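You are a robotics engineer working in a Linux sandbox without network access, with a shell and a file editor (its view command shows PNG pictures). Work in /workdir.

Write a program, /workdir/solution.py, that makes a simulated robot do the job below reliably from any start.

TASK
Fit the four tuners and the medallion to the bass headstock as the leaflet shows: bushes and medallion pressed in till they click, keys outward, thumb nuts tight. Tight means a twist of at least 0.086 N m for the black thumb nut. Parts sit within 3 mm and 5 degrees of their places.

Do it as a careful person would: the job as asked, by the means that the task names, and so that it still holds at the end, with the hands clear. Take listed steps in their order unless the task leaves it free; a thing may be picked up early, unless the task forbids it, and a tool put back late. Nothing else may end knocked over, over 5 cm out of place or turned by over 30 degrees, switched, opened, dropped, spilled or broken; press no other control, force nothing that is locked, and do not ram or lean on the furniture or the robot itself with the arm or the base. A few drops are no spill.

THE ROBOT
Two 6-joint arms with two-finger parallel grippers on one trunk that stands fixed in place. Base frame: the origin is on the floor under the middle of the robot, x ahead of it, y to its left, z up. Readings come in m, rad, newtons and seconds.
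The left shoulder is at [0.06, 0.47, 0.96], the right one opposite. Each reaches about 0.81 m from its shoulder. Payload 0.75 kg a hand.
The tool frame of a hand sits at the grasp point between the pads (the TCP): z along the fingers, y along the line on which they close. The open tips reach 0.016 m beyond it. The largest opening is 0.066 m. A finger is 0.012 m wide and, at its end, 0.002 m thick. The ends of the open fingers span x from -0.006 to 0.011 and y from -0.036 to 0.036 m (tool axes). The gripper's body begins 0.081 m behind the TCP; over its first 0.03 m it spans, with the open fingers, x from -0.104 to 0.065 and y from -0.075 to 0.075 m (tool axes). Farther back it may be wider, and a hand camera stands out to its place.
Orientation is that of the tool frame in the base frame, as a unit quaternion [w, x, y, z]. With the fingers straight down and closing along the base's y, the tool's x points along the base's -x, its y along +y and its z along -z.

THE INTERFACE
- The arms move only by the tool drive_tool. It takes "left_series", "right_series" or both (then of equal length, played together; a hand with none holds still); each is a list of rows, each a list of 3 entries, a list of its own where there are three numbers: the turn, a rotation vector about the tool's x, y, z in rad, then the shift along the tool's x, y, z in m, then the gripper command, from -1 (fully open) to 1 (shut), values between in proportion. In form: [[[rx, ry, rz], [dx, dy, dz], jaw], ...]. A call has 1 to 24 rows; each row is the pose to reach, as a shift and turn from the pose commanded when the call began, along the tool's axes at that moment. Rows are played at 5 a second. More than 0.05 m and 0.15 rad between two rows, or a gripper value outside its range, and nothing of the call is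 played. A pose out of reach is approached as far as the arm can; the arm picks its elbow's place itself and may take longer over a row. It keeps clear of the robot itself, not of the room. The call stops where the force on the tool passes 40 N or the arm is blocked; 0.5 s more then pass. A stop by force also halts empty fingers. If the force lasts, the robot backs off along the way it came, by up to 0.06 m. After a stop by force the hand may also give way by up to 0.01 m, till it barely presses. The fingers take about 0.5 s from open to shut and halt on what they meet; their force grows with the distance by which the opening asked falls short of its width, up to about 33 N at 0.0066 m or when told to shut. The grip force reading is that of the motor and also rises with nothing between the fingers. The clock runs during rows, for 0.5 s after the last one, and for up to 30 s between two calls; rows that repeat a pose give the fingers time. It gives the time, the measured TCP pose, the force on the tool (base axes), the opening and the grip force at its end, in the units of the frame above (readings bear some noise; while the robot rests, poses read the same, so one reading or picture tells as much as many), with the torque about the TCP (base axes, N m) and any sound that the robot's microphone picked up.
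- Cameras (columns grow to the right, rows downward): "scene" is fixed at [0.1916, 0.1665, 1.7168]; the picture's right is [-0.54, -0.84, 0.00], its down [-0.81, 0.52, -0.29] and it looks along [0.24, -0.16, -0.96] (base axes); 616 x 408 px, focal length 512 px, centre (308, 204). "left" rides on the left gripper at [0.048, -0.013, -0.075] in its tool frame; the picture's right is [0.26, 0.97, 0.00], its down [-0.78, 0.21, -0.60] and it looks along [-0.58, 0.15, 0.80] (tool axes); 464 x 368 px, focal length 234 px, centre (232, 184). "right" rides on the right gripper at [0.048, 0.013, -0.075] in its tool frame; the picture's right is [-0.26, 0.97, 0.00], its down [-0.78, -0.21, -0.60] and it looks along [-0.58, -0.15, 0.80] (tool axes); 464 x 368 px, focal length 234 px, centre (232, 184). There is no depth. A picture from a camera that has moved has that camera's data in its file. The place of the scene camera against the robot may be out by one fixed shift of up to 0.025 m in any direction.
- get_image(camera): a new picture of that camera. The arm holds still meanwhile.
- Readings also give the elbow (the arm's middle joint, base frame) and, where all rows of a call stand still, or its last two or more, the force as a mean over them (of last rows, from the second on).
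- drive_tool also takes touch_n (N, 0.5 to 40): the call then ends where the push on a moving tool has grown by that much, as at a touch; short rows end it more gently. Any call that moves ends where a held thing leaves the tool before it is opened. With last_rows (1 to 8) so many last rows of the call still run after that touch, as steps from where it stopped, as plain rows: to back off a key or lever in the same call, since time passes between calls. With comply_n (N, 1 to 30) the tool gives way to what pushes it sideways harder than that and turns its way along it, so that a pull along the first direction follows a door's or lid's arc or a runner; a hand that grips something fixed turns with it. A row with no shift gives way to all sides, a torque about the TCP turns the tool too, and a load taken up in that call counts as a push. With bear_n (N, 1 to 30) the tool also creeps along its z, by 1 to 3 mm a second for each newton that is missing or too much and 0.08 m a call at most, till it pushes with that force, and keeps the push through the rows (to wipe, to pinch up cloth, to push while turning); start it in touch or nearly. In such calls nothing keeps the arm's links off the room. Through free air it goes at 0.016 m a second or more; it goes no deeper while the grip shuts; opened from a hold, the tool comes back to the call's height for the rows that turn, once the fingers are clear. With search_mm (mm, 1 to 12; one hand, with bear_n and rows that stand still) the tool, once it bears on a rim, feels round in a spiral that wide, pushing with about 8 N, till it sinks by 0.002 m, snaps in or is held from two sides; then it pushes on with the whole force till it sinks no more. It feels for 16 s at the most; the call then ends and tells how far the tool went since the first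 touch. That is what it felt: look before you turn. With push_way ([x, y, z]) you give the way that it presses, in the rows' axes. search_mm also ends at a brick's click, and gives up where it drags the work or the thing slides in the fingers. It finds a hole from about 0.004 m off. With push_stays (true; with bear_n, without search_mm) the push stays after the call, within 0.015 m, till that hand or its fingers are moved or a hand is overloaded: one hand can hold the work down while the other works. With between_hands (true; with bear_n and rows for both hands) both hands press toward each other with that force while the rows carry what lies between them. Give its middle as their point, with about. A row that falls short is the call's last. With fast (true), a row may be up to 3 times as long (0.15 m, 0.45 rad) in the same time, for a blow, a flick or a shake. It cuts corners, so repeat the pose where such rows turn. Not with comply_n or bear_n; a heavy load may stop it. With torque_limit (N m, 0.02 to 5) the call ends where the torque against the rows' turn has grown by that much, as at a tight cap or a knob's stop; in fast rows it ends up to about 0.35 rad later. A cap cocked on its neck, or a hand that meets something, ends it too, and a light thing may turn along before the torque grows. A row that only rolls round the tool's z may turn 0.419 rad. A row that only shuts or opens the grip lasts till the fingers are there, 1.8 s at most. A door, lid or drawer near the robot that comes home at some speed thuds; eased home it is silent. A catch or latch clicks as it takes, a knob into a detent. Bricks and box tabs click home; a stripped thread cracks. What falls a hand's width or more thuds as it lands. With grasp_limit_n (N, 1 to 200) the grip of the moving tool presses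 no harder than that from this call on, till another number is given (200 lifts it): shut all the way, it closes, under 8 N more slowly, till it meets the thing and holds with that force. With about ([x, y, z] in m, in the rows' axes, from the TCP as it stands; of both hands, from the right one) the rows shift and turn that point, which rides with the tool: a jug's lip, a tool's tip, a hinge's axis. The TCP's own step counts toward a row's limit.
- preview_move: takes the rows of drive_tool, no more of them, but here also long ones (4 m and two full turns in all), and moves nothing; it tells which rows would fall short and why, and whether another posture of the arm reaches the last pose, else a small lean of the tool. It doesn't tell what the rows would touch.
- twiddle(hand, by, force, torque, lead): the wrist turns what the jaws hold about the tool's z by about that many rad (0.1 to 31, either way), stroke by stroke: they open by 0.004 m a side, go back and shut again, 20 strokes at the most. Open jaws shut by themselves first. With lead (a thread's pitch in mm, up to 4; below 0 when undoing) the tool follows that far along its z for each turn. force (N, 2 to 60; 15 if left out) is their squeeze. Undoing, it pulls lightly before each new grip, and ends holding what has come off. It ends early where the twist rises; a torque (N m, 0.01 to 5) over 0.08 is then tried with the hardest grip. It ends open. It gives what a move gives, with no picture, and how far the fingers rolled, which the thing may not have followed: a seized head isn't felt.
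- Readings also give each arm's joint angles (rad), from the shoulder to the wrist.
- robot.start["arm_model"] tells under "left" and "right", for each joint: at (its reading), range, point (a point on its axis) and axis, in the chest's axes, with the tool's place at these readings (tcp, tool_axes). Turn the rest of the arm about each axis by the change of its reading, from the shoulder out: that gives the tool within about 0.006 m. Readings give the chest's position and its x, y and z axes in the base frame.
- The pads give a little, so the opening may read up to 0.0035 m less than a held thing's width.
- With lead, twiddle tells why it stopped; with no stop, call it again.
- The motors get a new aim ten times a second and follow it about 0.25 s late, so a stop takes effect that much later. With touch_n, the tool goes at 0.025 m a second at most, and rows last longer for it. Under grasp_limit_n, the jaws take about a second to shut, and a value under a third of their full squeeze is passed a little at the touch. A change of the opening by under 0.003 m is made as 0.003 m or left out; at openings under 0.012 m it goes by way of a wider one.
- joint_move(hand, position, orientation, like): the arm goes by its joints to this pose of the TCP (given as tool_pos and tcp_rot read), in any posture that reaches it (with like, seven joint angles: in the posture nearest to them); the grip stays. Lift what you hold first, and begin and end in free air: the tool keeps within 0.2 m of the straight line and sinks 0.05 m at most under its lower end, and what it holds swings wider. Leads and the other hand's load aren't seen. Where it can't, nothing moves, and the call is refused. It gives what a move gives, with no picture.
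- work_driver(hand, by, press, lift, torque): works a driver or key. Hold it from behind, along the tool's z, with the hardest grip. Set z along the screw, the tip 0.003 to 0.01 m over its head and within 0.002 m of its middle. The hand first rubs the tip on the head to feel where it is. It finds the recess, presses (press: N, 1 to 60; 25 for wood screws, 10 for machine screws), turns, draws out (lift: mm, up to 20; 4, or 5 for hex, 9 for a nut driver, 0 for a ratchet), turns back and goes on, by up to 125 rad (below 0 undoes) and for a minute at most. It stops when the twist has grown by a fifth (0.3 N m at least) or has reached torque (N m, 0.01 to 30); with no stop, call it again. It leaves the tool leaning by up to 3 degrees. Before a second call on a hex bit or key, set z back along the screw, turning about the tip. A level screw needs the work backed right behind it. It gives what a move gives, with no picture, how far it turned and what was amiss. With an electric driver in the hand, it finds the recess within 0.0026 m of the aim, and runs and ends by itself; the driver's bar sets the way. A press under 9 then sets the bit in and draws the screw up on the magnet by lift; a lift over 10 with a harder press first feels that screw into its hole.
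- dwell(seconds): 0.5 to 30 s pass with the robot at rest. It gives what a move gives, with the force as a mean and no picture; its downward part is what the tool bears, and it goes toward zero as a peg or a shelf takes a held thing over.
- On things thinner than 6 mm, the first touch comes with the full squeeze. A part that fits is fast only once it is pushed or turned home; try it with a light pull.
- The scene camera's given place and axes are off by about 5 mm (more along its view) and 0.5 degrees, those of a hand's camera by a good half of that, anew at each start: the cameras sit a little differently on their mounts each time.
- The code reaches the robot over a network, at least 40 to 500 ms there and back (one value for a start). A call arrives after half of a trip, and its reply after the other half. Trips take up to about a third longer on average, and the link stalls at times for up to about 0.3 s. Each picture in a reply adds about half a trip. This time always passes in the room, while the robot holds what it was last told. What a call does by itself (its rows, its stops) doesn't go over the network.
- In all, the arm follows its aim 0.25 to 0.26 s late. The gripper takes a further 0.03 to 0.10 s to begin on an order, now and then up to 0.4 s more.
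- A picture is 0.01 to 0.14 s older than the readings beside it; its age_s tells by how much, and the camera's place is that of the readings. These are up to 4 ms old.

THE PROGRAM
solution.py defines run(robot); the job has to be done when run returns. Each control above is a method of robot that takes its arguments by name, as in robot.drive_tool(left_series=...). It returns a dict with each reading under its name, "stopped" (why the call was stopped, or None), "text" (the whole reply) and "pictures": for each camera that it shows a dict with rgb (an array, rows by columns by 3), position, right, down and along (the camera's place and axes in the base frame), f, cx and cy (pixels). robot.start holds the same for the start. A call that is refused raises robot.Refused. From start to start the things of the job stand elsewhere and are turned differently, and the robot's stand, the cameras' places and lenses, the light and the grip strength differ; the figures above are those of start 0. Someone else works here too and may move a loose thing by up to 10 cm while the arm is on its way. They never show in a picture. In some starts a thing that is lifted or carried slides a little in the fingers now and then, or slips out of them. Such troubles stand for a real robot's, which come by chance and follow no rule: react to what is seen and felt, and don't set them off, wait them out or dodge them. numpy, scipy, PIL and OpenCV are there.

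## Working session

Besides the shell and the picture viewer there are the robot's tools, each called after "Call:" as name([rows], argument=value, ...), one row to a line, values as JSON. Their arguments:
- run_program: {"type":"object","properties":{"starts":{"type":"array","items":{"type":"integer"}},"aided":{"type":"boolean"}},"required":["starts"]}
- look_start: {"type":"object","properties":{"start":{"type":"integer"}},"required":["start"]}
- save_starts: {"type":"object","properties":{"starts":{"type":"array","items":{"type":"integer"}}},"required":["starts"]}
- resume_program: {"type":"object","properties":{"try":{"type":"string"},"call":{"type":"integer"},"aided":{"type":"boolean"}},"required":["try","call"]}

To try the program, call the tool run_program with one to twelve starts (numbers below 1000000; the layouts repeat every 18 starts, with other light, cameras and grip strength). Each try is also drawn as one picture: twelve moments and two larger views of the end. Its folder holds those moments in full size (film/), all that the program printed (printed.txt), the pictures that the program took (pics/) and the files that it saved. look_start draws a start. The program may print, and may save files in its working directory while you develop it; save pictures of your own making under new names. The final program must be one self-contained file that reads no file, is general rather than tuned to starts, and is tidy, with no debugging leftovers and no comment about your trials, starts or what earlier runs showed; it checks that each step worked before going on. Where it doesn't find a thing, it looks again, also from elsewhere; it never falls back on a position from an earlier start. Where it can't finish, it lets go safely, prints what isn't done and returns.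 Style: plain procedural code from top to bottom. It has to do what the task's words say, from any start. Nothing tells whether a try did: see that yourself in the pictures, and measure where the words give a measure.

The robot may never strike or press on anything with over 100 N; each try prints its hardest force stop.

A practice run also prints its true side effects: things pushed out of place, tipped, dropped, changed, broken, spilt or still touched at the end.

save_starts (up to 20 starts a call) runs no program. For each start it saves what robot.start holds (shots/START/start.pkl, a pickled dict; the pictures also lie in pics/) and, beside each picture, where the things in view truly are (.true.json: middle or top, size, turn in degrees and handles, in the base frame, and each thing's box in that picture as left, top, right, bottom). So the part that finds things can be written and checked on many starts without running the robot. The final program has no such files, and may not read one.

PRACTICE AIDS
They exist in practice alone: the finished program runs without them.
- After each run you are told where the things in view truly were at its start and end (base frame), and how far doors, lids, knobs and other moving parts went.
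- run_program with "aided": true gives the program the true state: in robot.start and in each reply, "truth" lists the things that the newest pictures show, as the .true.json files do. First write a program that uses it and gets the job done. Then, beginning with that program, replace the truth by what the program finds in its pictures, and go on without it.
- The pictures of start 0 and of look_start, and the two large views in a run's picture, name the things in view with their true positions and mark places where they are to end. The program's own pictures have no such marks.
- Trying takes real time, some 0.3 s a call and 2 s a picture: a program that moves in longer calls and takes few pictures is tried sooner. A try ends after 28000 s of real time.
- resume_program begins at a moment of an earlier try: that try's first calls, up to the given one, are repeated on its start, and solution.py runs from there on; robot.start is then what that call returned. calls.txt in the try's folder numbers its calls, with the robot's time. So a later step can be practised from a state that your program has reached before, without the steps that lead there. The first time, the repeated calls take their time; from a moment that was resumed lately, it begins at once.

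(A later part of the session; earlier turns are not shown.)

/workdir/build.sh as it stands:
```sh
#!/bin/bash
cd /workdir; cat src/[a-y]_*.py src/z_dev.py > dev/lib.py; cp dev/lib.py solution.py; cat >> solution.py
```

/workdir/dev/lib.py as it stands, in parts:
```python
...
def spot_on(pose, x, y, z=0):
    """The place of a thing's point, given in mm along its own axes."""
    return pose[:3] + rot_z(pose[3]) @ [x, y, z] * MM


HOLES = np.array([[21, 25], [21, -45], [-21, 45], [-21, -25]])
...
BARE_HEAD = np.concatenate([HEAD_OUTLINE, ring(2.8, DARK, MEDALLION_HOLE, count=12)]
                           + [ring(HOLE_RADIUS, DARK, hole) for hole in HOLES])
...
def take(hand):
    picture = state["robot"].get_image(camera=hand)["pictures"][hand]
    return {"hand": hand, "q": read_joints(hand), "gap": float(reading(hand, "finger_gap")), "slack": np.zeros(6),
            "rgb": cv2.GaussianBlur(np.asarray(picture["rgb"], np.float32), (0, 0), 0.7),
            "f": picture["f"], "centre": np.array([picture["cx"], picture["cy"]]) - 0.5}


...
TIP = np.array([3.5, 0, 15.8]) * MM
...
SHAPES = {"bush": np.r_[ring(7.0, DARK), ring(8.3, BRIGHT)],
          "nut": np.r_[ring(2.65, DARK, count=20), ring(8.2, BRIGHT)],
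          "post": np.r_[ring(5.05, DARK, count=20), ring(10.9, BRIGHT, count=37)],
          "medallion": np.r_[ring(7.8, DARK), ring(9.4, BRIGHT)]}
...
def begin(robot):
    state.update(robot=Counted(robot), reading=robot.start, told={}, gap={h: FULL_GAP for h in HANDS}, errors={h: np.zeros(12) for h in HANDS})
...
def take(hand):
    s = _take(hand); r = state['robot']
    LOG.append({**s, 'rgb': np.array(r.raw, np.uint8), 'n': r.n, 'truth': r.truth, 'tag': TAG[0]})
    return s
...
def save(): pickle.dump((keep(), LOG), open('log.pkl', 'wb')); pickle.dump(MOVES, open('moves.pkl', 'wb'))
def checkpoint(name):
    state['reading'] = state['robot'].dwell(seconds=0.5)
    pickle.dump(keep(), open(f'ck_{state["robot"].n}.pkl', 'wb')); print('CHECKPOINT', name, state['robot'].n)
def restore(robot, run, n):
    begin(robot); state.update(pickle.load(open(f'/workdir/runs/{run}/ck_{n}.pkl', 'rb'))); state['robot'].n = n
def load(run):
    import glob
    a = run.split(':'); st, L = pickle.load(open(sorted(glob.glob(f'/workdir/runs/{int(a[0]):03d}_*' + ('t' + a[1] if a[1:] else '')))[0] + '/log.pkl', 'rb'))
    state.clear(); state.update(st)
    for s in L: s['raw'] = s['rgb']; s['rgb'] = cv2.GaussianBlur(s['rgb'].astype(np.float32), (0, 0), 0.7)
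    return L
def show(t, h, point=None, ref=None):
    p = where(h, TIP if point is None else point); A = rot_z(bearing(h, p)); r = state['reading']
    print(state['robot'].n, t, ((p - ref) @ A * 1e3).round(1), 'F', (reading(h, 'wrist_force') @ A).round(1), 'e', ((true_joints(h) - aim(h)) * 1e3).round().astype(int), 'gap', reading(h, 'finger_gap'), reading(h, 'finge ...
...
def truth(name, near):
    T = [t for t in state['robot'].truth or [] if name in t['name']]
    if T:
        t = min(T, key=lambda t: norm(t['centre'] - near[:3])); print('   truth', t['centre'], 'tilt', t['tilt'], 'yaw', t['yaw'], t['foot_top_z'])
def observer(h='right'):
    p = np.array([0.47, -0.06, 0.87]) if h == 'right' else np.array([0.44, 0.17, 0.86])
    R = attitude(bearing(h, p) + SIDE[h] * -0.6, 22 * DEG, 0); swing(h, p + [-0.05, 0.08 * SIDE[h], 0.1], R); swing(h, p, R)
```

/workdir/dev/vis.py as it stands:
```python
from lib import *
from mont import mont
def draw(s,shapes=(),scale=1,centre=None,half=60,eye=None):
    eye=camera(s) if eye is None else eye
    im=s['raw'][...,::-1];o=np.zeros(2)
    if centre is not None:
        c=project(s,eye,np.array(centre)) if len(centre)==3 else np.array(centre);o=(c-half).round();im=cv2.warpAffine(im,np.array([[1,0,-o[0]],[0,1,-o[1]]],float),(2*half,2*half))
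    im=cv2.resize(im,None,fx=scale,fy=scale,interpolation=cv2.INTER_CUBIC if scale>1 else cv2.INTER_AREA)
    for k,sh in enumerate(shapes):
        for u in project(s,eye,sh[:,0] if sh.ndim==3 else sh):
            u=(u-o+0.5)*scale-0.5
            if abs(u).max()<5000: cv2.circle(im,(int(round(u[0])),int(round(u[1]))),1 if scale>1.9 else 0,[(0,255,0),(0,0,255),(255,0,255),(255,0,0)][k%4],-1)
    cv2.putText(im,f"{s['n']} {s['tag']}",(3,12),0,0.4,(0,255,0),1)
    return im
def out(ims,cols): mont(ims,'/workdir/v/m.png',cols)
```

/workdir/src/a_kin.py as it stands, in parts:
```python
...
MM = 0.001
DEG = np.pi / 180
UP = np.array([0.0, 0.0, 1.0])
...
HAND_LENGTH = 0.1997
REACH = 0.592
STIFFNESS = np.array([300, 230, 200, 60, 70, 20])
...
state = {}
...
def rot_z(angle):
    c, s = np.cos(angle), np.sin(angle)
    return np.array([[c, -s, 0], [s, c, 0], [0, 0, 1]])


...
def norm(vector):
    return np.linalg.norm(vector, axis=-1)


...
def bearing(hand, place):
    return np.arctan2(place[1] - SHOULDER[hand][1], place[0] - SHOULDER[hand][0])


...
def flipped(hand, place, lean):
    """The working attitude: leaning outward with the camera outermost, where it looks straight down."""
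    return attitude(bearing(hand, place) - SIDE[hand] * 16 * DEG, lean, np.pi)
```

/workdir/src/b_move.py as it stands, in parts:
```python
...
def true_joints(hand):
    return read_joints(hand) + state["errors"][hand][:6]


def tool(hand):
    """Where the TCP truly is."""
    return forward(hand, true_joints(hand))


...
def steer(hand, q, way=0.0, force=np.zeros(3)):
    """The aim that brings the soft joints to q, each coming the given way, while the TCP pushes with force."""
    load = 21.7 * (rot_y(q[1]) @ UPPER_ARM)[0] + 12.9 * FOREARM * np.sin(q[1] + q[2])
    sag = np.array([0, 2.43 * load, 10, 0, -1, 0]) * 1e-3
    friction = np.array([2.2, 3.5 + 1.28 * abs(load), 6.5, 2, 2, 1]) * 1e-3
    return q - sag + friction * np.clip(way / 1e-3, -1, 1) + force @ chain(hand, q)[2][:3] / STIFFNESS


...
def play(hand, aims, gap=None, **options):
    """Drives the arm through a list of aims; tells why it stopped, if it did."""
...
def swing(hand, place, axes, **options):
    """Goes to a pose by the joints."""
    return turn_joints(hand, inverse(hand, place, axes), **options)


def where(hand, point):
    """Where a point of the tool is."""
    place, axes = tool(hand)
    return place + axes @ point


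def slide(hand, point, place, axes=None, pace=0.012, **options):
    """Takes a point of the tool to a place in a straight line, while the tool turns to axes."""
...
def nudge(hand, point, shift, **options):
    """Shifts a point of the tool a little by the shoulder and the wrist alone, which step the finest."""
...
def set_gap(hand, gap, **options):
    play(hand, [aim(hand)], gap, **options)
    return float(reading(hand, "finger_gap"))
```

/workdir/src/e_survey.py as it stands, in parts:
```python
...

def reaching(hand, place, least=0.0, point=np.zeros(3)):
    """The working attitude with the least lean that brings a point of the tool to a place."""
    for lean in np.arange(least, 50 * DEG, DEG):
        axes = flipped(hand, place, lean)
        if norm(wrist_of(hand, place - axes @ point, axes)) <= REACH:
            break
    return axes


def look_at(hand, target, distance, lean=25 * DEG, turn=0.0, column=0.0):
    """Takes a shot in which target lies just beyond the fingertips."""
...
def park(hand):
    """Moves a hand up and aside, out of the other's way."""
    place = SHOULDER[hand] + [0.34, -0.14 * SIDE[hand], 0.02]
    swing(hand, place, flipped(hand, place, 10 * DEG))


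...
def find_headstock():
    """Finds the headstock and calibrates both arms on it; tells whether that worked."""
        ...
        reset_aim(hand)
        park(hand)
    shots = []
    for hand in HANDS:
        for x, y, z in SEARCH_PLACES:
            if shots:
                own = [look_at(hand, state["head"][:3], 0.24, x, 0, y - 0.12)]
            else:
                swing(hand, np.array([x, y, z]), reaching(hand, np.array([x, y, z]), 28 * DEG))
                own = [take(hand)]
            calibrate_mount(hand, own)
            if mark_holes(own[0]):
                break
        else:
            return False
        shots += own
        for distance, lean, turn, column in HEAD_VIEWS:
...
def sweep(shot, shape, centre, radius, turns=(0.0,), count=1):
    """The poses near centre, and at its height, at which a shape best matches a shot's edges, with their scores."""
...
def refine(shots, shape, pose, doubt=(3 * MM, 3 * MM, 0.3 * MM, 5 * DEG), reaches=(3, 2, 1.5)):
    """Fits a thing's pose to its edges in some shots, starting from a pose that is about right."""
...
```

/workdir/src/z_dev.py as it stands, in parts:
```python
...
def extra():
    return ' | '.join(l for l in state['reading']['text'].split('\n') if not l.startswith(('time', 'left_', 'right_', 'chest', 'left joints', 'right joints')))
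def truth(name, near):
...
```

Call:
run_program(starts=[0,1])

```text
start 0: the program ran to its end; ended at 277 s after 184 calls; force stops 0; side effects: none; picture: runs/018_start0/film.png
truly, at the start (base frame, m): tuner plate middle [0.455, 0.162, 0.746], turned -78.0 degrees; geared string post middle [0.441, -0.069, 0.769], turned -90.0 degrees; tuner plate middle [0.424, 0.283, 0.746], turned -104.0 degrees; geared string post middle [0.441, -0.123, 0.769], turned -90.0 degrees; tuner plate middle [0.574, 0.18, 0.746], turned -75.0 degrees; geared string post middle [0.441, -0.177, 0.769], turned -90.0 degrees; tuner plate middle [0.565, 0.317, 0.746], turned -90.0 degrees; geared string post middle [0.441, -0.231, 0.769], turned -90.0 degrees; brass bush middle [0.361, 0.18, 0.757], turned -90.0 degrees; black thumb nut middle [0.361, -0.07, 0.766], turned -90.0 degrees; brass bush middle [0.371, 0.113, 0.757], turned -92.0 degrees; black thumb nut middle [0.361, -0.12, 0.766], turned -90.0 degrees; brass bush middle [0.35, 0.067, 0.757], turned -94.0 degrees; black thumb nut middle [0.361, -0.17, 0.766], turned -90.0 degrees; brass bush middle [0.361, 0.03, 0.757], turned -90.0 degrees; black thumb nut middle [0.361, -0.22, 0.766], turned -90.0 degrees
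truly, at the end (base frame, m): tuner plate middle [0.455, 0.162, 0.746], turned -78.0 degrees; geared string post middle [0.441, -0.069, 0.769], turned -90.0 degrees; tuner plate middle [0.424, 0.283, 0.746], turned -104.0 degrees; geared string post middle [0.441, -0.123, 0.769], turned -90.0 degrees; tuner plate middle [0.574, 0.18, 0.746], turned -75.0 degrees; geared string post middle [0.441, -0.177, 0.769], turned -90.0 degrees; tuner plate middle [0.565, 0.317, 0.746], turned -90.0 degrees; geared string post middle [0.441, -0.231, 0.769], turned -90.0 degrees; brass bush middle [0.361, 0.18, 0.757], turned -90.0 degrees; black thumb nut middle [0.361, -0.07, 0.766], turned -90.0 degrees; brass bush middle [0.371, 0.113, 0.757], turned -92.0 degrees; black thumb nut middle [0.361, -0.12, 0.766], turned -90.0 degrees; brass bush middle [0.35, 0.067, 0.757], turned -94.0 degrees; black thumb nut middle [0.361, -0.17, 0.766], turned -90.0 degrees; brass bush middle [0.361, 0.03, 0.757], turned -90.0 degrees; black thumb nut middle [0.361, -0.22, 0.766], turned -90.0 degrees
swing [-0.09 -0.64  0.22] [1.68 1.38 2.09] [3.01 3.11 5.03]
down [ 0.04 -0.21  0.49] [0.88 0.93 1.12] [1.56 1.61 1.94]
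nudge [-0.16 -0.13  0.21] [0.67 0.36 0.78] [2.03 0.81 2.07]
peck [-0.17 -0.15  0.48] [0.5  0.4  0.82] [1.21 0.71 1.81]
down8 [-0.32  0.02  0.17] [0.9  0.68 1.38] [1.44 1.37 2.37]
up18 [-0.61 -0.17 -1.26] [0.75 0.31 1.26] [1.81 0.61 2.39]
swing [-0.03  0.46 -1.2 ] [1.62 1.04 1.5 ] [2.66 1.86 3.75]
down [ 0.34 -0.25  0.62] [0.94 1.05 0.87] [1.99 2.18 1.96]
nudge [ 0.48 -0.22  0.34] [0.56 0.5  0.4 ] [1.53 1.53 1.22]
peck [ 0.56 -0.27  0.73] [0.45 0.4  0.92] [1.43 0.74 1.93]
down8 [ 0.15 -0.3   0.21] [1.12 0.73 0.95] [2.64 1.74 1.98]
up18 [ 0.01 -0.1  -0.82] [0.45 0.59 0.55] [0.79 1.21 1.65]

start 1: the program ran to its end; ended at 284 s after 184 calls; force stops 0; side effects: none; picture: runs/018_start1/film.png
truly, at the start (base frame, m): tuner plate middle [0.461, 0.142, 0.746], turned -88.0 degrees; geared string post middle [0.441, -0.069, 0.769], turned -90.0 degrees; tuner plate middle [0.433, 0.295, 0.746], turned -68.0 degrees; geared string post middle [0.441, -0.123, 0.769], turned -90.0 degrees; tuner plate middle [0.568, 0.176, 0.746], turned -80.0 degrees; geared string post middle [0.441, -0.177, 0.769], turned -90.0 degrees; tuner plate middle [0.571, 0.329, 0.746], turned -76.0 degrees; geared string post middle [0.441, -0.231, 0.769], turned -90.0 degrees; brass bush middle [0.361, 0.18, 0.757], turned -91.0 degrees; black thumb nut middle [0.361, -0.07, 0.766], turned -90.0 degrees; brass bush middle [0.361, 0.13, 0.757], turned -90.0 degrees; black thumb nut middle [0.361, -0.12, 0.766], turned -90.0 degrees; brass bush middle [0.35, 0.097, 0.757], turned -88.0 degrees; black thumb nut middle [0.361, -0.17, 0.766], turned -90.0 degrees; brass bush middle [0.361, 0.03, 0.757], turned -90.0 degrees; black thumb nut middle [0.361, -0.22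, 0.766], turned -90.0 degrees
truly, at the end (base frame, m): tuner plate middle [0.461, 0.142, 0.746], turned -88.0 degrees; geared string post middle [0.441, -0.069, 0.769], turned -90.0 degrees; tuner plate middle [0.433, 0.295, 0.746], turned -68.0 degrees; geared string post middle [0.441, -0.123, 0.769], turned -90.0 degrees; tuner plate middle [0.568, 0.176, 0.746], turned -80.0 degrees; geared string post middle [0.441, -0.177, 0.769], turned -90.0 degrees; tuner plate middle [0.571, 0.329, 0.746], turned -76.0 degrees; geared string post middle [0.441, -0.231, 0.769], turned -90.0 degrees; brass bush middle [0.361, 0.18, 0.757], turned -91.0 degrees; black thumb nut middle [0.361, -0.07, 0.766], turned -90.0 degrees; brass bush middle [0.361, 0.13, 0.757], turned -90.0 degrees; black thumb nut middle [0.361, -0.12, 0.766], turned -90.0 degrees; brass bush middle [0.35, 0.097, 0.757], turned -88.0 degrees; black thumb nut middle [0.361, -0.17, 0.766], turned -90.0 degrees; brass bush middle [0.361, 0.03, 0.757], turned -90.0 degrees; black thumb nut middle [0.361, -0.22, 0.766], turned -90.0 degrees
swing [-0.12 -0.27  1.19] [1.38 1.5  3.19] [2.23 3.34 7.2 ]
down [0.37 0.17 1.04] [0.76 0.62 1.11] [1.45 1.56 2.51]
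nudge [-0.16  0.18  0.04] [0.52 0.36 1.  ] [1.59 0.87 2.22]
peck [-0.07  0.25  0.89] [0.43 0.32 0.77] [0.95 0.63 1.97]
down8 [0.04 0.06 0.61] [0.91 0.52 1.01] [1.79 1.04 2.07]
up18 [ 0.03  0.13 -0.94] [0.72 0.39 1.33] [1.59 0.73 2.6 ]
swing [ 0.61 -0.59 -0.45] [1.29 1.08 1.26] [3.39 2.05 3.03]
down [ 0.19 -0.08  0.47] [1.04 0.95 0.88] [1.89 1.81 2.34]
nudge [0.22 0.17 0.1 ] [0.44 0.33 0.51] [1.21 0.89 1.25]
peck [0.49 0.23 0.64] [0.58 0.5  1.01] [0.97 0.94 1.7 ]
down8 [ 0.95 -0.71  0.23] [0.67 0.35 0.65] [2.11 1.21 1.13]
up18 [ 0.58 -0.51 -1.15] [0.7  0.45 0.58] [1.73 1.25 1.81]
```

```bash
cd /workdir; sed -i 's/def reaching(hand, place, least=0.0, point=np.zeros(3)):/def reaching(hand, place, least=0.0, point=np.zeros(3), reach=EASY_REACH):/; s/if norm(wrist_of(hand, place - axes @ point, axes)) <= REACH:/if norm(wrist_of(hand, place - axes @ point, axes)) <= reach:/; s/reaching(hand, np.array(\[x, y, z\]), 28 \* DEG)/reaching(hand, np.array([x, y, z]), 28 * DEG, reach=REACH)/' src/e_survey.py; sed -i 's/^REACH = 0.592/REACH = 0.592\nEASY_REACH = 0.57/' src/a_kin.py
cat > dev/x_bush.py <<'E'
def run(robot):
    begin(robot)
    try:
        ok=find_headstock();S=state['shots'];H=state['head']
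        print(ok,(H*1e3).round(1),np.array([np.median(abs(s['miss'])) for s in S]))
        checkpoint('cal');observer()
        h='left';sh=SHAPES['bush']
        for k,y in((2,116),(0,58),(3,16),(1,-34)):
            hole=spot_on(H,*HOLES[k]);R=reaching(h,hole+UP*0.008,15*DEG,TIP);lean=np.arccos(-R[2,2]);print('lean',lean/DEG)
            p=spot_on(H,-171.5,y,-18.5)
            if k==3: park('right')
            s=look_at(h,p,0.14,lean);q,c=sweep(s,sh,p,0.03)[0];q=refine([s],sh,q)
            p=q[:3];R=flipped(h,p,lean)
            slide(h,TIP,p+UP*0.010,R,gap=0.028);s=take(h);q=refine([s],sh,sweep(s,sh,p,0.005)[0][0]);print('bush',(q[:3]-p)*1e3);p=q[:3]
            g=p-UP*0.0045;slide(h,TIP,g,R,0.006)
            for i in range(4):
                if norm(g-where(h,TIP))<0.8*MM: break
                nudge(h,TIP,g-where(h,TIP))
            show('at',h,ref=p)
            set_gap(h,0)
            P,A=tool(h);pt=A.T@(p-P);pt[1]=0;foot=pt-A.T@UP*0.014
            slide(h,TIP,g+UP*0.06,pace=0.025);take(h);truth('bush',where(h,pt))
            R=flipped(h,hole,lean);swing(h,hole+UP*0.03-R@foot,R)
            slide(h,foot,hole+UP*0.004,R);show('over',h,foot,hole);s=take(h);truth('bush',hole)
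            H2=refine([s],BARE_HEAD,H,(MM,MM,MM,.3*DEG));print('head',(H2-H)*1e3);hole=spot_on(H2,*HOLES[k])
            for i in range(20):
                m=hole-where(h,foot)
                if m[2]>3*MM: break
                nudge(h,foot,m*[1,1,0]-UP*0.002);show('down',h,foot,hole)
            take(h);truth('bush',hole);take('right')
            set_gap(h,0.024);slide(h,TIP,hole+UP*0.016);take(h);truth('bush',hole);take('right');checkpoint('in')
            heel=np.array([1.5,0,15.8])*MM;set_gap(h,0.004 if k in(2,1) else 0.008)
            for i in range(3): nudge(h,heel,hole+UP*[0.010,0.007,0.004][i]-where(h,heel));show('over',h,heel,hole)
            q=true_joints(h)
            for f in(5,10,15,20,25,30,34):
                play(h,[steer(h,true_joints(h),0,-UP*f)]*5);show('press %d'%f,h,heel,hole)
            take(h);truth('bush',hole);take('right')
            slide(h,TIP,hole+UP*0.04);take(h);truth('bush',hole);take('right');checkpoint('bush')
    finally: save()
E
./build.sh < dev/x_bush.py
```

```text
(no output)
```

Call:
run_program(starts=[0,2], aided=true)

```text
start 0: the program ran to its end; ended at 284 s after 244 calls; force stops 2, the hardest at 43 N; side effects: none; picture: runs/019_start0/film.png
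truly, at the start (base frame, m): tuner plate middle [0.455, 0.162, 0.746], turned -78.0 degrees; geared string post middle [0.441, -0.069, 0.769], turned -90.0 degrees; tuner plate middle [0.424, 0.283, 0.746], turned -104.0 degrees; geared string post middle [0.441, -0.123, 0.769], turned -90.0 degrees; tuner plate middle [0.574, 0.18, 0.746], turned -75.0 degrees; geared string post middle [0.441, -0.177, 0.769], turned -90.0 degrees; tuner plate middle [0.565, 0.317, 0.746], turned -90.0 degrees; geared string post middle [0.441, -0.231, 0.769], turned -90.0 degrees; brass bush middle [0.361, 0.18, 0.757], turned -90.0 degrees; black thumb nut middle [0.361, -0.07, 0.766], turned -90.0 degrees; brass bush middle [0.371, 0.113, 0.757], turned -92.0 degrees; black thumb nut middle [0.361, -0.12, 0.766], turned -90.0 degrees; brass bush middle [0.35, 0.067, 0.757], turned -94.0 degrees; black thumb nut middle [0.361, -0.17, 0.766], turned -90.0 degrees; brass bush middle [0.361, 0.03, 0.757], turned -90.0 degrees; black thumb nut middle [0.361, -0.22, 0.766], turned -90.0 degrees
truly, at the end (base frame, m): tuner plate middle [0.455, 0.162, 0.746], turned -78.0 degrees; geared string post middle [0.441, -0.069, 0.769], turned -90.0 degrees; tuner plate middle [0.424, 0.283, 0.746], turned -104.0 degrees; geared string post middle [0.441, -0.123, 0.769], turned -90.0 degrees; tuner plate middle [0.574, 0.18, 0.746], turned -75.0 degrees; geared string post middle [0.441, -0.177, 0.769], turned -90.0 degrees; tuner plate middle [0.565, 0.317, 0.746], turned -90.0 degrees; geared string post middle [0.441, -0.231, 0.769], turned -90.0 degrees; black thumb nut middle [0.361, -0.07, 0.766], turned -90.0 degrees; black thumb nut middle [0.361, -0.12, 0.766], turned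 -90.0 degrees; black thumb nut middle [0.361, -0.17, 0.766], turned -90.0 degrees; brass bush middle [0.554, 0.018, 0.781], turned -49.0 degrees; black thumb nut middle [0.361, -0.22, 0.766], turned -90.0 degrees; round blue medallion middle [0.361, -0.02, 0.757], turned -90.0 degrees; tuner leaflet middle [0.738, 0.042, 0.873], turned -88.0 degrees
  1.5] F [-10.5  -1.3  -0.5] e [ 0 24  3  0  8  2] gap 0.0166 33.0  stops so far: 2, the hardest at 43 N
214 down [-0.5  0.3 -2.6] F [-0.6 -0.  -1.8] e [ 0 29  7  2  2  1] gap 0.0166 33.5  stops so far: 2, the hardest at 43 N
215 down [ 0.1  0.6 -1.4] F [-11.4  -0.7  -0.3] e [ 2 20  8 -3  5  6] gap 0.0166 33.3  stops so far: 2, the hardest at 43 N
216 down [ 0.2  0.4 -2.6] F [5.5 0.7 2. ] e [ 0 25  5  3  4 -2] gap 0.0166 32.7  stops so far: 2, the hardest at 43 N
217 down [ 0.5  0.3 -2.3] F [2.3 0.2 2.5] e [ 0 21 10  1 -1 -1] gap 0.0166 33.2  stops so far: 2, the hardest at 43 N
218 down [ 0.6  0.4 -2.3] F [-5.1  0.2  3.1] e [ 0 21 10  2 -1 -1] gap 0.0166 33.3  stops so far: 2, the hardest at 43 N
219 down [-0.5  0.4 -3. ] F [-6.7 -0.4 -0.5] e [ 1 19 16  0 -2  1] gap 0.0166 33.7  stops so far: 2, the hardest at 43 N
220 down [-0.   0.8 -3. ] F [-6.2 -0.5 -1. ] e [ 1 20 11  3  1 -1] gap 0.0166 33.0  stops so far: 2, the hardest at 43 N
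   truth [0.554, 0.018, 0.789] tilt 5 yaw -77.0 [0.781, 0.796]
   truth [0.554, 0.018, 0.781] tilt 0 yaw -66.0 [0.774, 0.788]
CHECKPOINT in 227
229 over [-1.2 -0.   8.4] F [-6.8 -0.8 -1.5] e [ 0 24 15 -1 -2 -1] gap 0.0034 0.1  stops so far: 2, the hardest at 43 N
230 over [ 0.6 -0.6  8.5] F [ 7.6  1.2 -0.2] e [ 0 22  9 -3 -1  2] gap 0.0034 0.0  stops so far: 2, the hardest at 43 N
231 over [-0.1 -0.1  4.1] F [-4.5 -0.  -0.5] e [ 0 24 10 -1 -1  3] gap 0.0034 0.0  stops so far: 2, the hardest at 43 N
232 press 5 [-1.2  0.   3.1] F [6.2 0.4 2.4] e [ 0 10  2 -1 -4  0] gap 0.0034 0.0  stops so far: 2, the hardest at 43 N
233 press 10 [-1.5 -0.2  3. ] F [12.9  0.8  7.7] e [  1  -9   1 -12 -22  24] gap 0.0037 0.9  stops so far: 2, the hardest at 43 N
234 press 15 [-1.7 -0.4  2.9] F [ 9.4 -0.9 13.2] e [ -1 -23  -9  -9 -29  19] gap 0.0037 0.8  stops so far: 2, the hardest at 43 N
235 press 20 [-1.7 -0.4  2.7] F [ 7.8 -1.7 20.6] e [  0 -36 -21 -13 -32  21] gap 0.0035 0.7  stops so far: 2, the hardest at 43 N
236 press 25 [-1.9 -0.3  2.4] F [ 3.8 -0.6 27.8] e [  0 -48 -36 -12 -32  12] gap 0.0035 0.4  stops so far: 2, the hardest at 43 N
237 press 30 [-1.9 -0.4  2.3] F [-4.9 -1.4 31.4] e [  0 -61 -47 -18 -36   7] gap 0.0034 0.1  stops so far: 2, the hardest at 43 N
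238 press 34 [-1.6 -1.   1.9] F [-2.3 -1.7 34.1] e [ -1 -70 -60 -18 -37 -17] gap 0.0022 0.1  stops so far: 2, the hardest at 43 N
   truth [0.554, 0.018, 0.783] tilt 12 yaw -54.0 [0.773, 0.792]
   truth [0.554, 0.018, 0.781] tilt 0 yaw -49.0 [0.774, 0.788]
CHECKPOINT bush 244

start 2: the program ran to its end; ended at 369 s after 255 calls; force stops 1, the hardest at 40 N; side effects: none; picture: runs/019_start2/film.png
truly, at the start (base frame, m): tuner plate middle [0.46, 0.117, 0.746], turned -120.0 degrees; geared string post middle [0.441, -0.069, 0.769], turned -90.0 degrees; tuner plate middle [0.453, 0.282, 0.746], turned -59.0 degrees; geared string post middle [0.441, -0.123, 0.769], turned -90.0 degrees; tuner plate middle [0.574, 0.203, 0.746], turned -89.0 degrees; geared string post middle [0.441, -0.177, 0.769], turned -90.0 degrees; tuner plate middle [0.614, 0.334, 0.746], turned -62.0 degrees; geared string post middle [0.441, -0.231, 0.769], turned -90.0 degrees; brass bush middle [0.361, 0.18, 0.757], turned -90.0 degrees; black thumb nut middle [0.361, -0.07, 0.766], turned -90.0 degrees; brass bush middle [0.354, 0.115, 0.757], turned -93.0 degrees; black thumb nut middle [0.361, -0.12, 0.766], turned -90.0 degrees; brass bush middle [0.361, 0.08, 0.757], turned -90.0 degrees; black thumb nut middle [0.361, -0.17, 0.766], turned -90.0 degrees; brass bush middle [0.361, 0.03, 0.757], turned -90.0 degrees; black thumb nut middle [0.361, -0.22, 0.766], turned -90.0 degrees
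truly, at the end (base frame, m): tuner plate middle [0.46, 0.117, 0.746], turned -120.0 degrees; geared string post middle [0.441, -0.069, 0.769], turned -90.0 degrees; tuner plate middle [0.453, 0.282, 0.746], turned -59.0 degrees; geared string post middle [0.441, -0.123, 0.769], turned -90.0 degrees; tuner plate middle [0.574, 0.203, 0.746], turned -89.0 degrees; geared string post middle [0.441, -0.177, 0.769], turned -90.0 degrees; tuner plate middle [0.614, 0.334, 0.746], turned -62.0 degrees; geared string post middle [0.441, -0.231, 0.769], turned -90.0 degrees; brass bush middle [0.512, 0.108, 0.78], turned -90.0 degrees; black thumb nut middle [0.361, -0.07, 0.766], turned -90.0 degrees; black thumb nut middle [0.361, -0.12, 0.766], turned -90.0 degrees; black thumb nut middle [0.361, -0.17, 0.766], turned -90.0 degrees; brass bush middle [0.554, 0.018, 0.781], turned -73.0 degrees; black thumb nut middle [0.361, -0.22, 0.766], turned -90.0 degrees; round blue medallion middle [0.361, -0.02, 0.757], turned -90.0 degrees; tuner leaflet middle [0.728, 0.058, 0.873], turned -90.0 degrees
n [ 0.4 -0.1 -1.3] F [-2.6 -0.1  0.9] e [ 0 21 11 -1 -1  0] gap 0.0166 32.9  stops so far: 1, the hardest at 40 N
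225 down [ 0.4 -0.1 -1.3] F [3.2 0.8 0.3] e [ 0 21 10  0  0  1] gap 0.0166 32.9  stops so far: 1, the hardest at 40 N
226 down [ 0.3 -0.2 -1.3] F [2.2 0.3 0.1] e [ 0 21 10  0  0  1] gap 0.0166 32.7  stops so far: 1, the hardest at 40 N
227 down [ 0.4 -0.1 -1.3] F [3.1 0.4 1.6] e [ 0 21 10 -1  0  1] gap 0.0166 33.0  stops so far: 1, the hardest at 40 N
228 down [ 0.4 -0.1 -1.4] F [ 8.7 -0.3  3. ] e [ 0 21 11 -1 -2  2] gap 0.0166 32.6  stops so far: 1, the hardest at 40 N
229 down [ 0.4 -0.1 -1.4] F [8.8 0.9 2.8] e [ 0 20 12 -1 -3  0] gap 0.0166 32.7  stops so far: 1, the hardest at 40 N
230 down [ 0.5  0.  -1.4] F [ 4.3 -0.1  2.4] e [ 0 21 10 -1 -1  0] gap 0.0166 33.3  stops so far: 1, the hardest at 40 N
231 down [-0.4 -0.3 -3.2] F [ 8.7  0.1 -1. ] e [ 1 23 11 -5  1  3] gap 0.0166 33.5  stops so far: 1, the hardest at 40 N
   truth [0.554, 0.018, 0.787] tilt 1 yaw -78.0 [0.78, 0.794]
   truth [0.554, 0.018, 0.781] tilt 0 yaw -78.0 [0.774, 0.788]
CHECKPOINT in 238
240 over [-1.1 -0.5 10.4] F [-5.5 -0.5 -1.6] e [ 0 23 10 -2  6  4] gap 0.0034 0.0  stops so far: 1, the hardest at 40 N
241 over [ 0.9  0.  10.1] F [ 8.5  0.2 -0.2] e [ 0 19 11 -1 -3  2] gap 0.0034 0.2  stops so far: 1, the hardest at 40 N
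242 over [ 0.4 -0.2  4.2] F [-3.  -1.7 -0.7] e [ 0 25  9 -3 -2  3] gap 0.0034 0.1  stops so far: 1, the hardest at 40 N
243 press 5 [ 0.1 -0.2  4.3] F [-5.5 -1.   1.4] e [ 0  9  0 -3 -4  3] gap 0.0035 0.8  stops so far: 1, the hardest at 40 N
244 press 10 [-0.1 -0.1  4.2] F [ 5.7 -0.3  9.3] e [ -1  -6  -8  -2 -14   3] gap 0.0035 0.8  stops so far: 1, the hardest at 40 N
245 press 15 [-0.2 -0.3  4.3] F [ 5.1 -1.3 14.5] e [  0 -20 -17  -9 -21  17] gap 0.0035 1.6  stops so far: 1, the hardest at 40 N
246 press 20 [-0.8 -0.5  4.2] F [ 9.8  0.1 20.4] e [  0 -37 -23 -12 -29  26] gap 0.0038 1.6  stops so far: 1, the hardest at 40 N
247 press 25 [-1.3 -0.1  3.6] F [16.2  0.6 25.6] e [  0 -49 -36 -10 -33  18] gap 0.004 2.5  stops so far: 1, the hardest at 40 N
248 press 30 [-1.5  0.1  3.6] F [11.6 -0.1 31.4] e [  0 -64 -46 -15 -40  11] gap 0.0038 1.7  stops so far: 1, the hardest at 40 N
249 press 34 [-1.6  0.   3.7] F [ 9.2 -0.3 33.6] e [  0 -74 -56 -20 -42   8] gap 0.0037 1.0  stops so far: 1, the hardest at 40 N
   truth [0.554, 0.018, 0.781] tilt 5 yaw -72.0 [0.774, 0.789]
   truth [0.554, 0.018, 0.781] tilt 0 yaw -73.0 [0.774, 0.788]
CHECKPOINT bush 255
```

```bash
cd /workdir; sed -i "s/'left joints', 'right joints'))/'left joints', 'right joints', 'stops so far'))/" src/z_dev.py; sed 's/stops so far[^|]*//; s/ e \[[^]]*\]//' runs/019_start2/printed.txt | head -100 | cut -c1-200; grep -ih "click\|sound\|hear" runs/019*/printed.txt | head
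```

```text
True [538.2  59.1 786.1  -6.7] [0.34 0.26 0.21 0.22 0.12 0.18 0.2  0.13 0.18 0.15 0.13 0.13 0.14 0.18 0.19 0.23 0.18]
CHECKPOINT cal 49
lean 15.000000000000018
bush [ 0.12 -0.49 -0.02]
58 at [-0.3 -0.4 -4.6] F [-2.7  0.6 -0.9] gap 0.0278 0.1  
   truth [0.362, 0.18, 0.817] tilt 0 yaw -90.0 [0.81, 0.824]
63 over [0.5 0.1 5.8] F [-7.8 -1.1 -1. ] gap 0.0163 33.3  
   truth [0.513, 0.107, 0.795] tilt 1 yaw -86.0 [0.789, 0.802]
head [ 0.3   0.15  0.06 -0.24]
65 down [ 0.2 -0.3  3.6] F [-0.5  0.5 -1.8] gap 0.0163 32.9  
66 down [-0.9  0.2  1.1] F [-4.7 -0.4 -0.6] gap 0.0163 32.9  
67 down [ 0.6 -0.1  0.4] F [-7.1  0.4 -0.7] gap 0.0163 33.4  
68 down [1.  0.3 1.2] F [ 1.  -0.2  1. ] gap 0.0163 32.7  
69 down [-0.1 -0.   0.3] F [-0.1  0.7 -0.4] gap 0.0163 32.4  
70 down [ 0.1 -0.   0.2] F [-3.9 -0.3 -0.5] gap 0.0163 33.1  
71 down [0.5 0.2 0.1] F [-4.4 -0.2 -0.6] gap 0.0163 33.1  
72 down [ 0.1  0.2 -0.2] F [-3.9  0.4 -0.2] gap 0.0163 32.8  
73 down [ 0.5 -0.  -0.1] F [-2.1  0.4  1.6] gap 0.0163 33.3  
74 down [ 0.4 -0.  -0.2] F [-4.2  0.3 -0.1] gap 0.0163 33.0  
75 down [0.8 0.1 0.7] F [-1.2  0.7 -0.5] gap 0.0163 32.7  
76 down [ 0.4 -0.1  0.8] F [-3.3 -0.3  1. ] gap 0.0163 33.5  
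77 down [ 0.4 -0.2  1.1] F [-8.9 -0.5  0.4] gap 0.0163 33.2  
78 down [ 0.1  0.1 -0.4] F [-9.4  0.7  0. ] gap 0.0163 32.8  
79 down [0.5 0.  0.1] F [0.9 0.5 1.8] gap 0.0163 33.2  
80 down [ 0.6 -0.   0.1] F [1.7 0.3 0.9] gap 0.0163 33.2  
81 down [-0.3  0.  -2. ] F [-5.4  0.3 -1.3] gap 0.0163 32.6  
82 down [-0.8 -0.2 -3.7] F [-6.9 -0.2 -1.1] gap 0.0163 33.1  
   truth [0.512, 0.108, 0.786] tilt 3 yaw -87.0 [0.779, 0.793]
   truth [0.512, 0.108, 0.781] tilt 0 yaw -89.0 [0.774, 0.788]
CHECKPOINT in 89
91 over [ 1.5  0.4 12. ] F [-2.3  0.8  0. ] gap 0.0046 0.1  
92 over [-0.2 -0.7  7.5] F [-3.   1.  -0.5] gap 0.0046 0.0  
93 over [-0.4 -0.1  3.2] F [-3.8  0.6 -1. ] gap 0.0046 0.2  
94 press 5 [-0.7 -0.1  3.2] F [-1.1  0.1  1.8] gap 0.0046 0.2  
95 press 10 [-2.  -0.1  2. ] F [5.3 0.4 8.7] gap 0.0042 0.1  
96 press 15 [-1.9  0.4  0.7] F [12.4  0.3 14.3] gap 0.004 0.0  heard: snap
97 press 20 [-1.9  0.6  0.7] F [12.4  0.4 21.1] gap 0.004 0.0  
98 press 25 [-1.9  0.6  0.7] F [ 0.5 -0.4 24. ] gap 0.0038 0.1  
99 press 30 [-1.9  0.7  0.8] F [-2.3 -0.9 29.6] gap 0.0038 0.0  
100 press 34 [-1.9  0.8  0.8] F [ 5.  -0.1 33.8] gap 0.0038 0.1  
   truth [0.512, 0.108, 0.78] tilt 1 yaw -90.0 [0.773, 0.787]
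   truth [0.512, 0.108, 0.78] tilt 0 yaw -90.0 [0.773, 0.787]
CHECKPOINT bush 106
lean 17.000000000000007
bush [ 0.15 -0.24 -0.01]
111 at [ 0.1  0.3 -4.3] F [-1.7 -0.3 -1.1] gap 0.0275 0.0  
   truth [0.354, 0.115, 0.815] tilt 0 yaw -93.0 [0.808, 0.821]
116 over [-0.3  1.1  5.2] F [ 7.1  0.7 -0.3] gap 0.0163 32.5  
   truth [0.554, 0.089, 0.794] tilt 0 yaw -81.0 [0.788, 0.801]
head [ 0.39 -0.04  0.12 -2.56]
118 down [ 0.2 -0.3  4.7] F [-3.2  0.8 -0.7] gap 0.0163 32.9  
119 down [ 0.5 -0.1  2.6] F [ 6.4 -0.1 -0.6] gap 0.0163 32.8  
120 down [0.5 0.  2.9] F [ 0.1  0.3 -0.7] gap 0.0163 33.3  
121 down [-0.  -0.4  2.1] F [ 3.2  0.7 -0.9] gap 0.0163 33.6  
122 down [ 0.3 -0.1  1.2] F [ 9.2 -0.1 -0.9] gap 0.0163 33.3  
123 down [ 0.5 -0.3  0.6] F [ 3.6 -0.2 -0.1] gap 0.0163 33.1  
124 down [-0.5  0.1  0.6] F [-9.1  0.2 -0.2] gap 0.0163 33.5  
125 down [ 0.3 -0.1 -0.4] F [11.   0.4  1.9] gap 0.0163 32.5  
126 down [ 0.2 -0.1 -0.6] F [ 4.6  0.5 -1. ] gap 0.0163 33.0  
127 down [-0.1  0.1 -1.3] F [-3.   0.1  0. ] gap 0.0163 33.4  
128 down [-0.3 -0.1 -3.3] F [-5.5 -0.3 -1.8] gap 0.0163 33.1  
   truth [0.554, 0.088, 0.786] tilt 2 yaw -83.0 [0.779, 0.793]
   truth [0.554, 0.088, 0.781] tilt 0 yaw -83.0 [0.774, 0.788]
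CHECKPOINT in 135
137 over [ 0.  -0.8 11.4] F [ 2.5  0.4 -1.1] gap 0.0086 0.0  
138 over [0.2 0.3 7.5] F [-9.8  0.6 -1.1] gap 0.0086 0.1  
139 over [ 0.8 -0.2  3.7] F [ 0.2 -0.6 -0.6] gap 0.0085 0.1  
140 press 5 [ 0.3 -0.2  3.6] F [-0.1  0.2  3. ] gap 0.008 0.0  
141 press 10 [-0.2 -0.2  2.7] F [-0.5  0.1  6.8] gap 0.0077 0.0  
142 press 15 [-0.3 -0.1  2.6] F [ 9.   1.1 15.9] gap 0.0075 0.0  
143 press 20 [-0.3  0.1  2.6] F [ 2.6 -1.4 20. ] gap 0.0075 0.0  
144 press 25 [-0.2  0.1  2. ] F [ 9.3 -0.1 23.4] gap 0.0075 0.2  heard: snap
145 press 30 [-0.1  0.3  2. ] F [19.6  0.9 34.5] gap 0.0075 0.0  
STOP 147 stopped in row 2 (left hand): the force on the tool passed its limit at 40 N (the readings are from after the stop); the commanded pose is now the measured one
147 press 34 [ 0.4 -0.2  1.7] F [ 0.8 -0.4  0.1] gap 0.0074 0.2  
   truth [0.554, 0.088, 0.78] tilt 0 yaw -85.0 [0.773, 0.787]
   truth [0.554, 0.088, 0.78] tilt 0 yaw -85.0 [0.773, 0.787]
CHECKPOINT bush 153
lean 17.000000000000007
bush [ 0.01 -0.19 -0.84]
163 at [ 0.3 -0.  -3.8] F [-0.4 -0.8 -0.8] gap 0.0282 0.0  
   truth [0.36, 0.081, 0.816] tilt 0 yaw -90.0 [0.809, 0.822]
168 over [0.6 0.8 3.3] F [10.8  0.  -1.8] gap 0.0166 32.5  
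   truth [0.513, 0.038, 0.793] tilt 0 yaw -82.0 [0.786, 0.8]
head [ 0.04 -0.23  0.45 -2.02]
170 down [-0.8 -0.2  1.9] F [-7.4  0.1 -0.5] gap 0.0166 33.1  
171 down [0.1 0.2 1.8] F [ 5.5  0.4 -0.6] gap 0.0166 33.0  
172 down [-0.6  0.1  0.7] F [-9.8 -0.1 -1.3] gap 0.0166 32.7  
173 down [-0.2  0.1  0.9] F [-8.4 -0.4  0.3] gap 0.0166 33.4  
174 down [0.2 0.  0.6] F [-2.2  0.1 -0.9] gap 0.0166 32.3  
175 down [-0.2 -0.2 -1.1] F [-2.7  0.3 -1.5] gap 0.0166 32.8  
176 down [ 0.2  0.3 -1.7] F [-5.2  0.1 -1.2] gap 0.0166 32.9  
177 down [ 0.7  0.1 -1.4] F [3.9 0.3 1.7] gap 0.0166 33.6  
178 down [ 0.6  0.1 -1.7] F [ 5.9  0.1 -1.1] gap 0.0166 33.4  
179 down [-0.2  0.2 -4. ] F [-4.8 -0.5 -2.2] gap 0.0166 32.6  
   truth [0.512, 0.038, 0.787] tilt 0 yaw -82.0 [0.78, 0.794]
   truth [0.512, 0.038, 0.781] tilt 0 yaw -82.0 [0.774, 0.788]
CHECKPOINT in 186
188 over [-0.8  0.5 11.1] F [-0.8  0.4 -0.6] gap 0.0072 0.1  
189 over [0.3 0.3 6.5] F [-4.7  0.7 -1.7] gap 0.0072 0.1  
91 press 20 [-1.2  0.2  0.1] F [15.5 -0.4 18.7] e [  0 -27 -20  -4 -20   4] gap 0.0043 0.1  heard: snap
96 press 15 [-1.9  0.4  0.7] F [12.4  0.3 14.3] e [  1 -15  -8  -4 -18  -1] gap 0.004 0.0  heard: snap
144 press 25 [-0.2  0.1  2. ] F [ 9.3 -0.1 23.4] e [  0 -44 -30  -8 -25   4] gap 0.0075 0.2  heard: snap
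193 press 15 [-0.9  0.6  1.2] F [-1.3  0.5 13.6] e [  1 -12 -21  -8 -11   5] gap 0.0066 0.0  heard: snap | stops so far: 1, the hardest at 40 N
```

```bash
cd /workdir; for s in 0 2; do grep -v " down \| over \| at \|^head\|^bush" runs/019_start$s/printed.txt | sed 's/stops so far[^|]*//; s/ e \[[^]]*\]//; s/gap [0-9. ]*//' | grep -B0 -A1 "press\|lean" | cut -c1-90 | awk -v s=$s 's==0 || NR>22'; done
```

```text
lean 15.000000000000018
   truth [0.361, 0.18, 0.816] tilt 0 yaw -91.0 [0.809, 0.823]
--
88 press 5 [-1.6 -0.2  1.9] F [ 3.9 -0.3  2.1] 
89 press 10 [-1.8 -0.1  0.9] F [7.2 0.5 9.1] 
90 press 15 [-1.9 -0.1  0.8] F [ 3.9 -0.8 12.5] 
91 press 20 [-1.2  0.2  0.1] F [15.5 -0.4 18.7] heard: snap
92 press 25 [-1.2  0.3  0. ] F [ 9.7  0.  23.2] 
93 press 30 [-1.1  0.4 -0.1] F [14.5  0.1 33.1] 
94 press 34 [-1.2  0.2 -0.2] F [ 8.6 -0.4 35. ] 
   truth [0.512, 0.108, 0.78] tilt 1 yaw -88.0 [0.773, 0.787]
--
lean 15.000000000000018
   truth [0.373, 0.114, 0.816] tilt 0 yaw -92.0 [0.809, 0.823]
--
131 press 5 [-2.1  0.1  5.4] F [ 5.6 -0.8  1.3] 
132 press 10 [-3.9  0.2  3.3] F [4.7 0.3 7.6] 
133 press 15 [-3.9  0.2  2.6] F [11.   0.5 14.3] 
134 press 20 [-4.   0.1  2.6] F [18.5  0.5 18.6] 
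135 press 25 [-3.9  0.1  2.4] F [18.8  1.2 26.4] 
136 press 30 [-3.9  0.1  2.3] F [18.6  1.4 33. ] 
   truth [0.554, 0.088, 0.781] tilt 0 yaw -79.0 [0.774, 0.788]
--
lean 15.000000000000018
   truth [0.35, 0.069, 0.817] tilt 0 yaw -94.0 [0.81, 0.824]
--
lean 28.00000000000002
   truth [0.359, 0.029, 0.815] tilt 0 yaw -90.0 [0.808, 0.822]
--
lean 17.000000000000007
   truth [0.36, 0.081, 0.816] tilt 0 yaw -90.0 [0.809, 0.822]
--
lean 31.000000000000004
   truth [0.362, 0.031, 0.814] tilt 1 yaw -90.0 [0.807, 0.821]
```

```bash
cd /workdir/dev; python3 - <<'E'
from vis import *
L=load('19:2');H=state['head']
ims=[]
for s in L:
    if s['n'] in (83,84,101,102,104,105,129,130,148,149,232,250):
        k=2 if s['n']<110 else 0 if s['n']<160 else 1
        ims.append(draw(s,[],3,spot_on(H,*HOLES[k],6),50))
out(ims,4)
E
```

```text
(no output)
```

View /workdir/v/m.png

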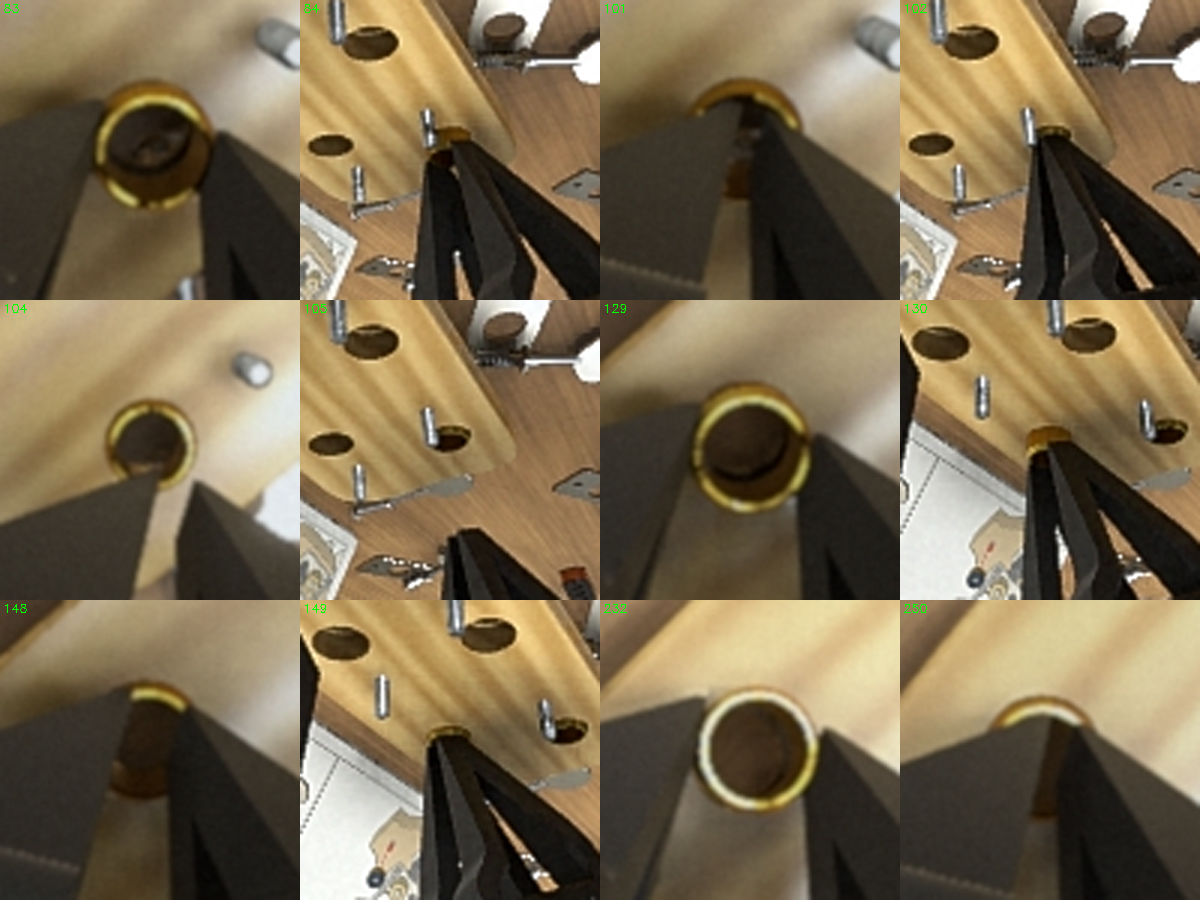

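```bash
cd /workdir; sed 's/stops so far[^|]*//; s/ e \[[^]]*\]//' runs/019_start0/printed.txt | awk '/^1(2[0-9]|3[0-7]|7[5-9]|8[0-9]) /' | cut -c1-100; ./build.sh <<'E'
def run(robot):
    restore(robot,'019_start2',238);H=state['head'];h='left';hole=spot_on(H,*HOLES[1])
    try:
        heel=np.array([0,0,15.8])*MM;set_gap(h,0.010)
        for z in (9,6,5,4): nudge(h,heel,hole+UP*z*MM-where(h,heel));show('over',h,heel,hole)
        out=rot_z(bearing(h,hole))[:,0]
        for f,r in((6,0),(12,0),(18,0),(24,0),(28,0),(28,4),(28,-4),(28,8),(28,-8)):
            play(h,[steer(h,true_joints(h),0,-UP*f+out*r)]*4);show('press %d %d'%(f,r),h,heel,hole)
            done='snap' in state['reading']['text']
            if done: print({k:v for k,v in state['reading'].items() if not k.startswith(('left','right','text'))})
            take(h);truth('bush',hole)
            if done: break
        slide(h,TIP,hole+UP*0.04);take(h);truth('bush',hole)
    finally: save()
E
```

```text
128 over [0.3 0.  9.8] F [ 5.8  0.8 -0.4] gap 0.0086 0.0  
129 over [ 0.4  0.2 10. ] F [-5.6 -0.7  0.4] gap 0.0086 0.1  
130 over [0.3 0.3 7. ] F [-0.6  0.4 -1. ] gap 0.0086 0.0  
131 press 5 [-2.1  0.1  5.4] F [ 5.6 -0.8  1.3] gap 0.0086 0.1  
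132 press 10 [-3.9  0.2  3.3] F [4.7 0.3 7.6] gap 0.0088 0.6  
133 press 15 [-3.9  0.2  2.6] F [11.   0.5 14.3] gap 0.0088 0.3  
134 press 20 [-4.   0.1  2.6] F [18.5  0.5 18.6] gap 0.0086 0.3  
135 press 25 [-3.9  0.1  2.4] F [18.8  1.2 26.4] gap 0.0086 0.1  
136 press 30 [-3.9  0.1  2.3] F [18.6  1.4 33. ] gap 0.0086 0.0  
176 over [-1.3 -0.6  7.5] F [-1.8 -0.6 -1.1] gap 0.007 0.0  
177 over [-0.7  0.2  7.1] F [ 8.9  0.5 -0.8] gap 0.007 0.1  
178 over [-0.6 -0.2  4.2] F [-5.6  0.  -1.8] gap 0.007 0.0  
179 press 5 [-1.6 -0.4  3.3] F [12.2  0.7  5.2] gap 0.007 0.0  
180 press 10 [-2.1 -0.6  3.1] F [ 1.1 -0.7  7.6] gap 0.0067 0.0  
181 press 15 [-2.7 -1.5  2.5] F [-3.4 -1.4 15.5] gap 0.007 0.1  
182 press 20 [-2.6 -1.7  2.5] F [ 3.7 -0.3 18.8] gap 0.0067 0.0  
183 press 25 [-2.5 -1.5  2.3] F [17.3  0.6 27.9] gap 0.0069 0.0  
184 press 30 [-2.4 -1.5  2.2] F [16.7  0.1 33.3] gap 0.0067 0.0  
186 press 34 [-1.  -1.6  4.1] F [12.5  0.6  1.2] gap 0.007 0.1  
```

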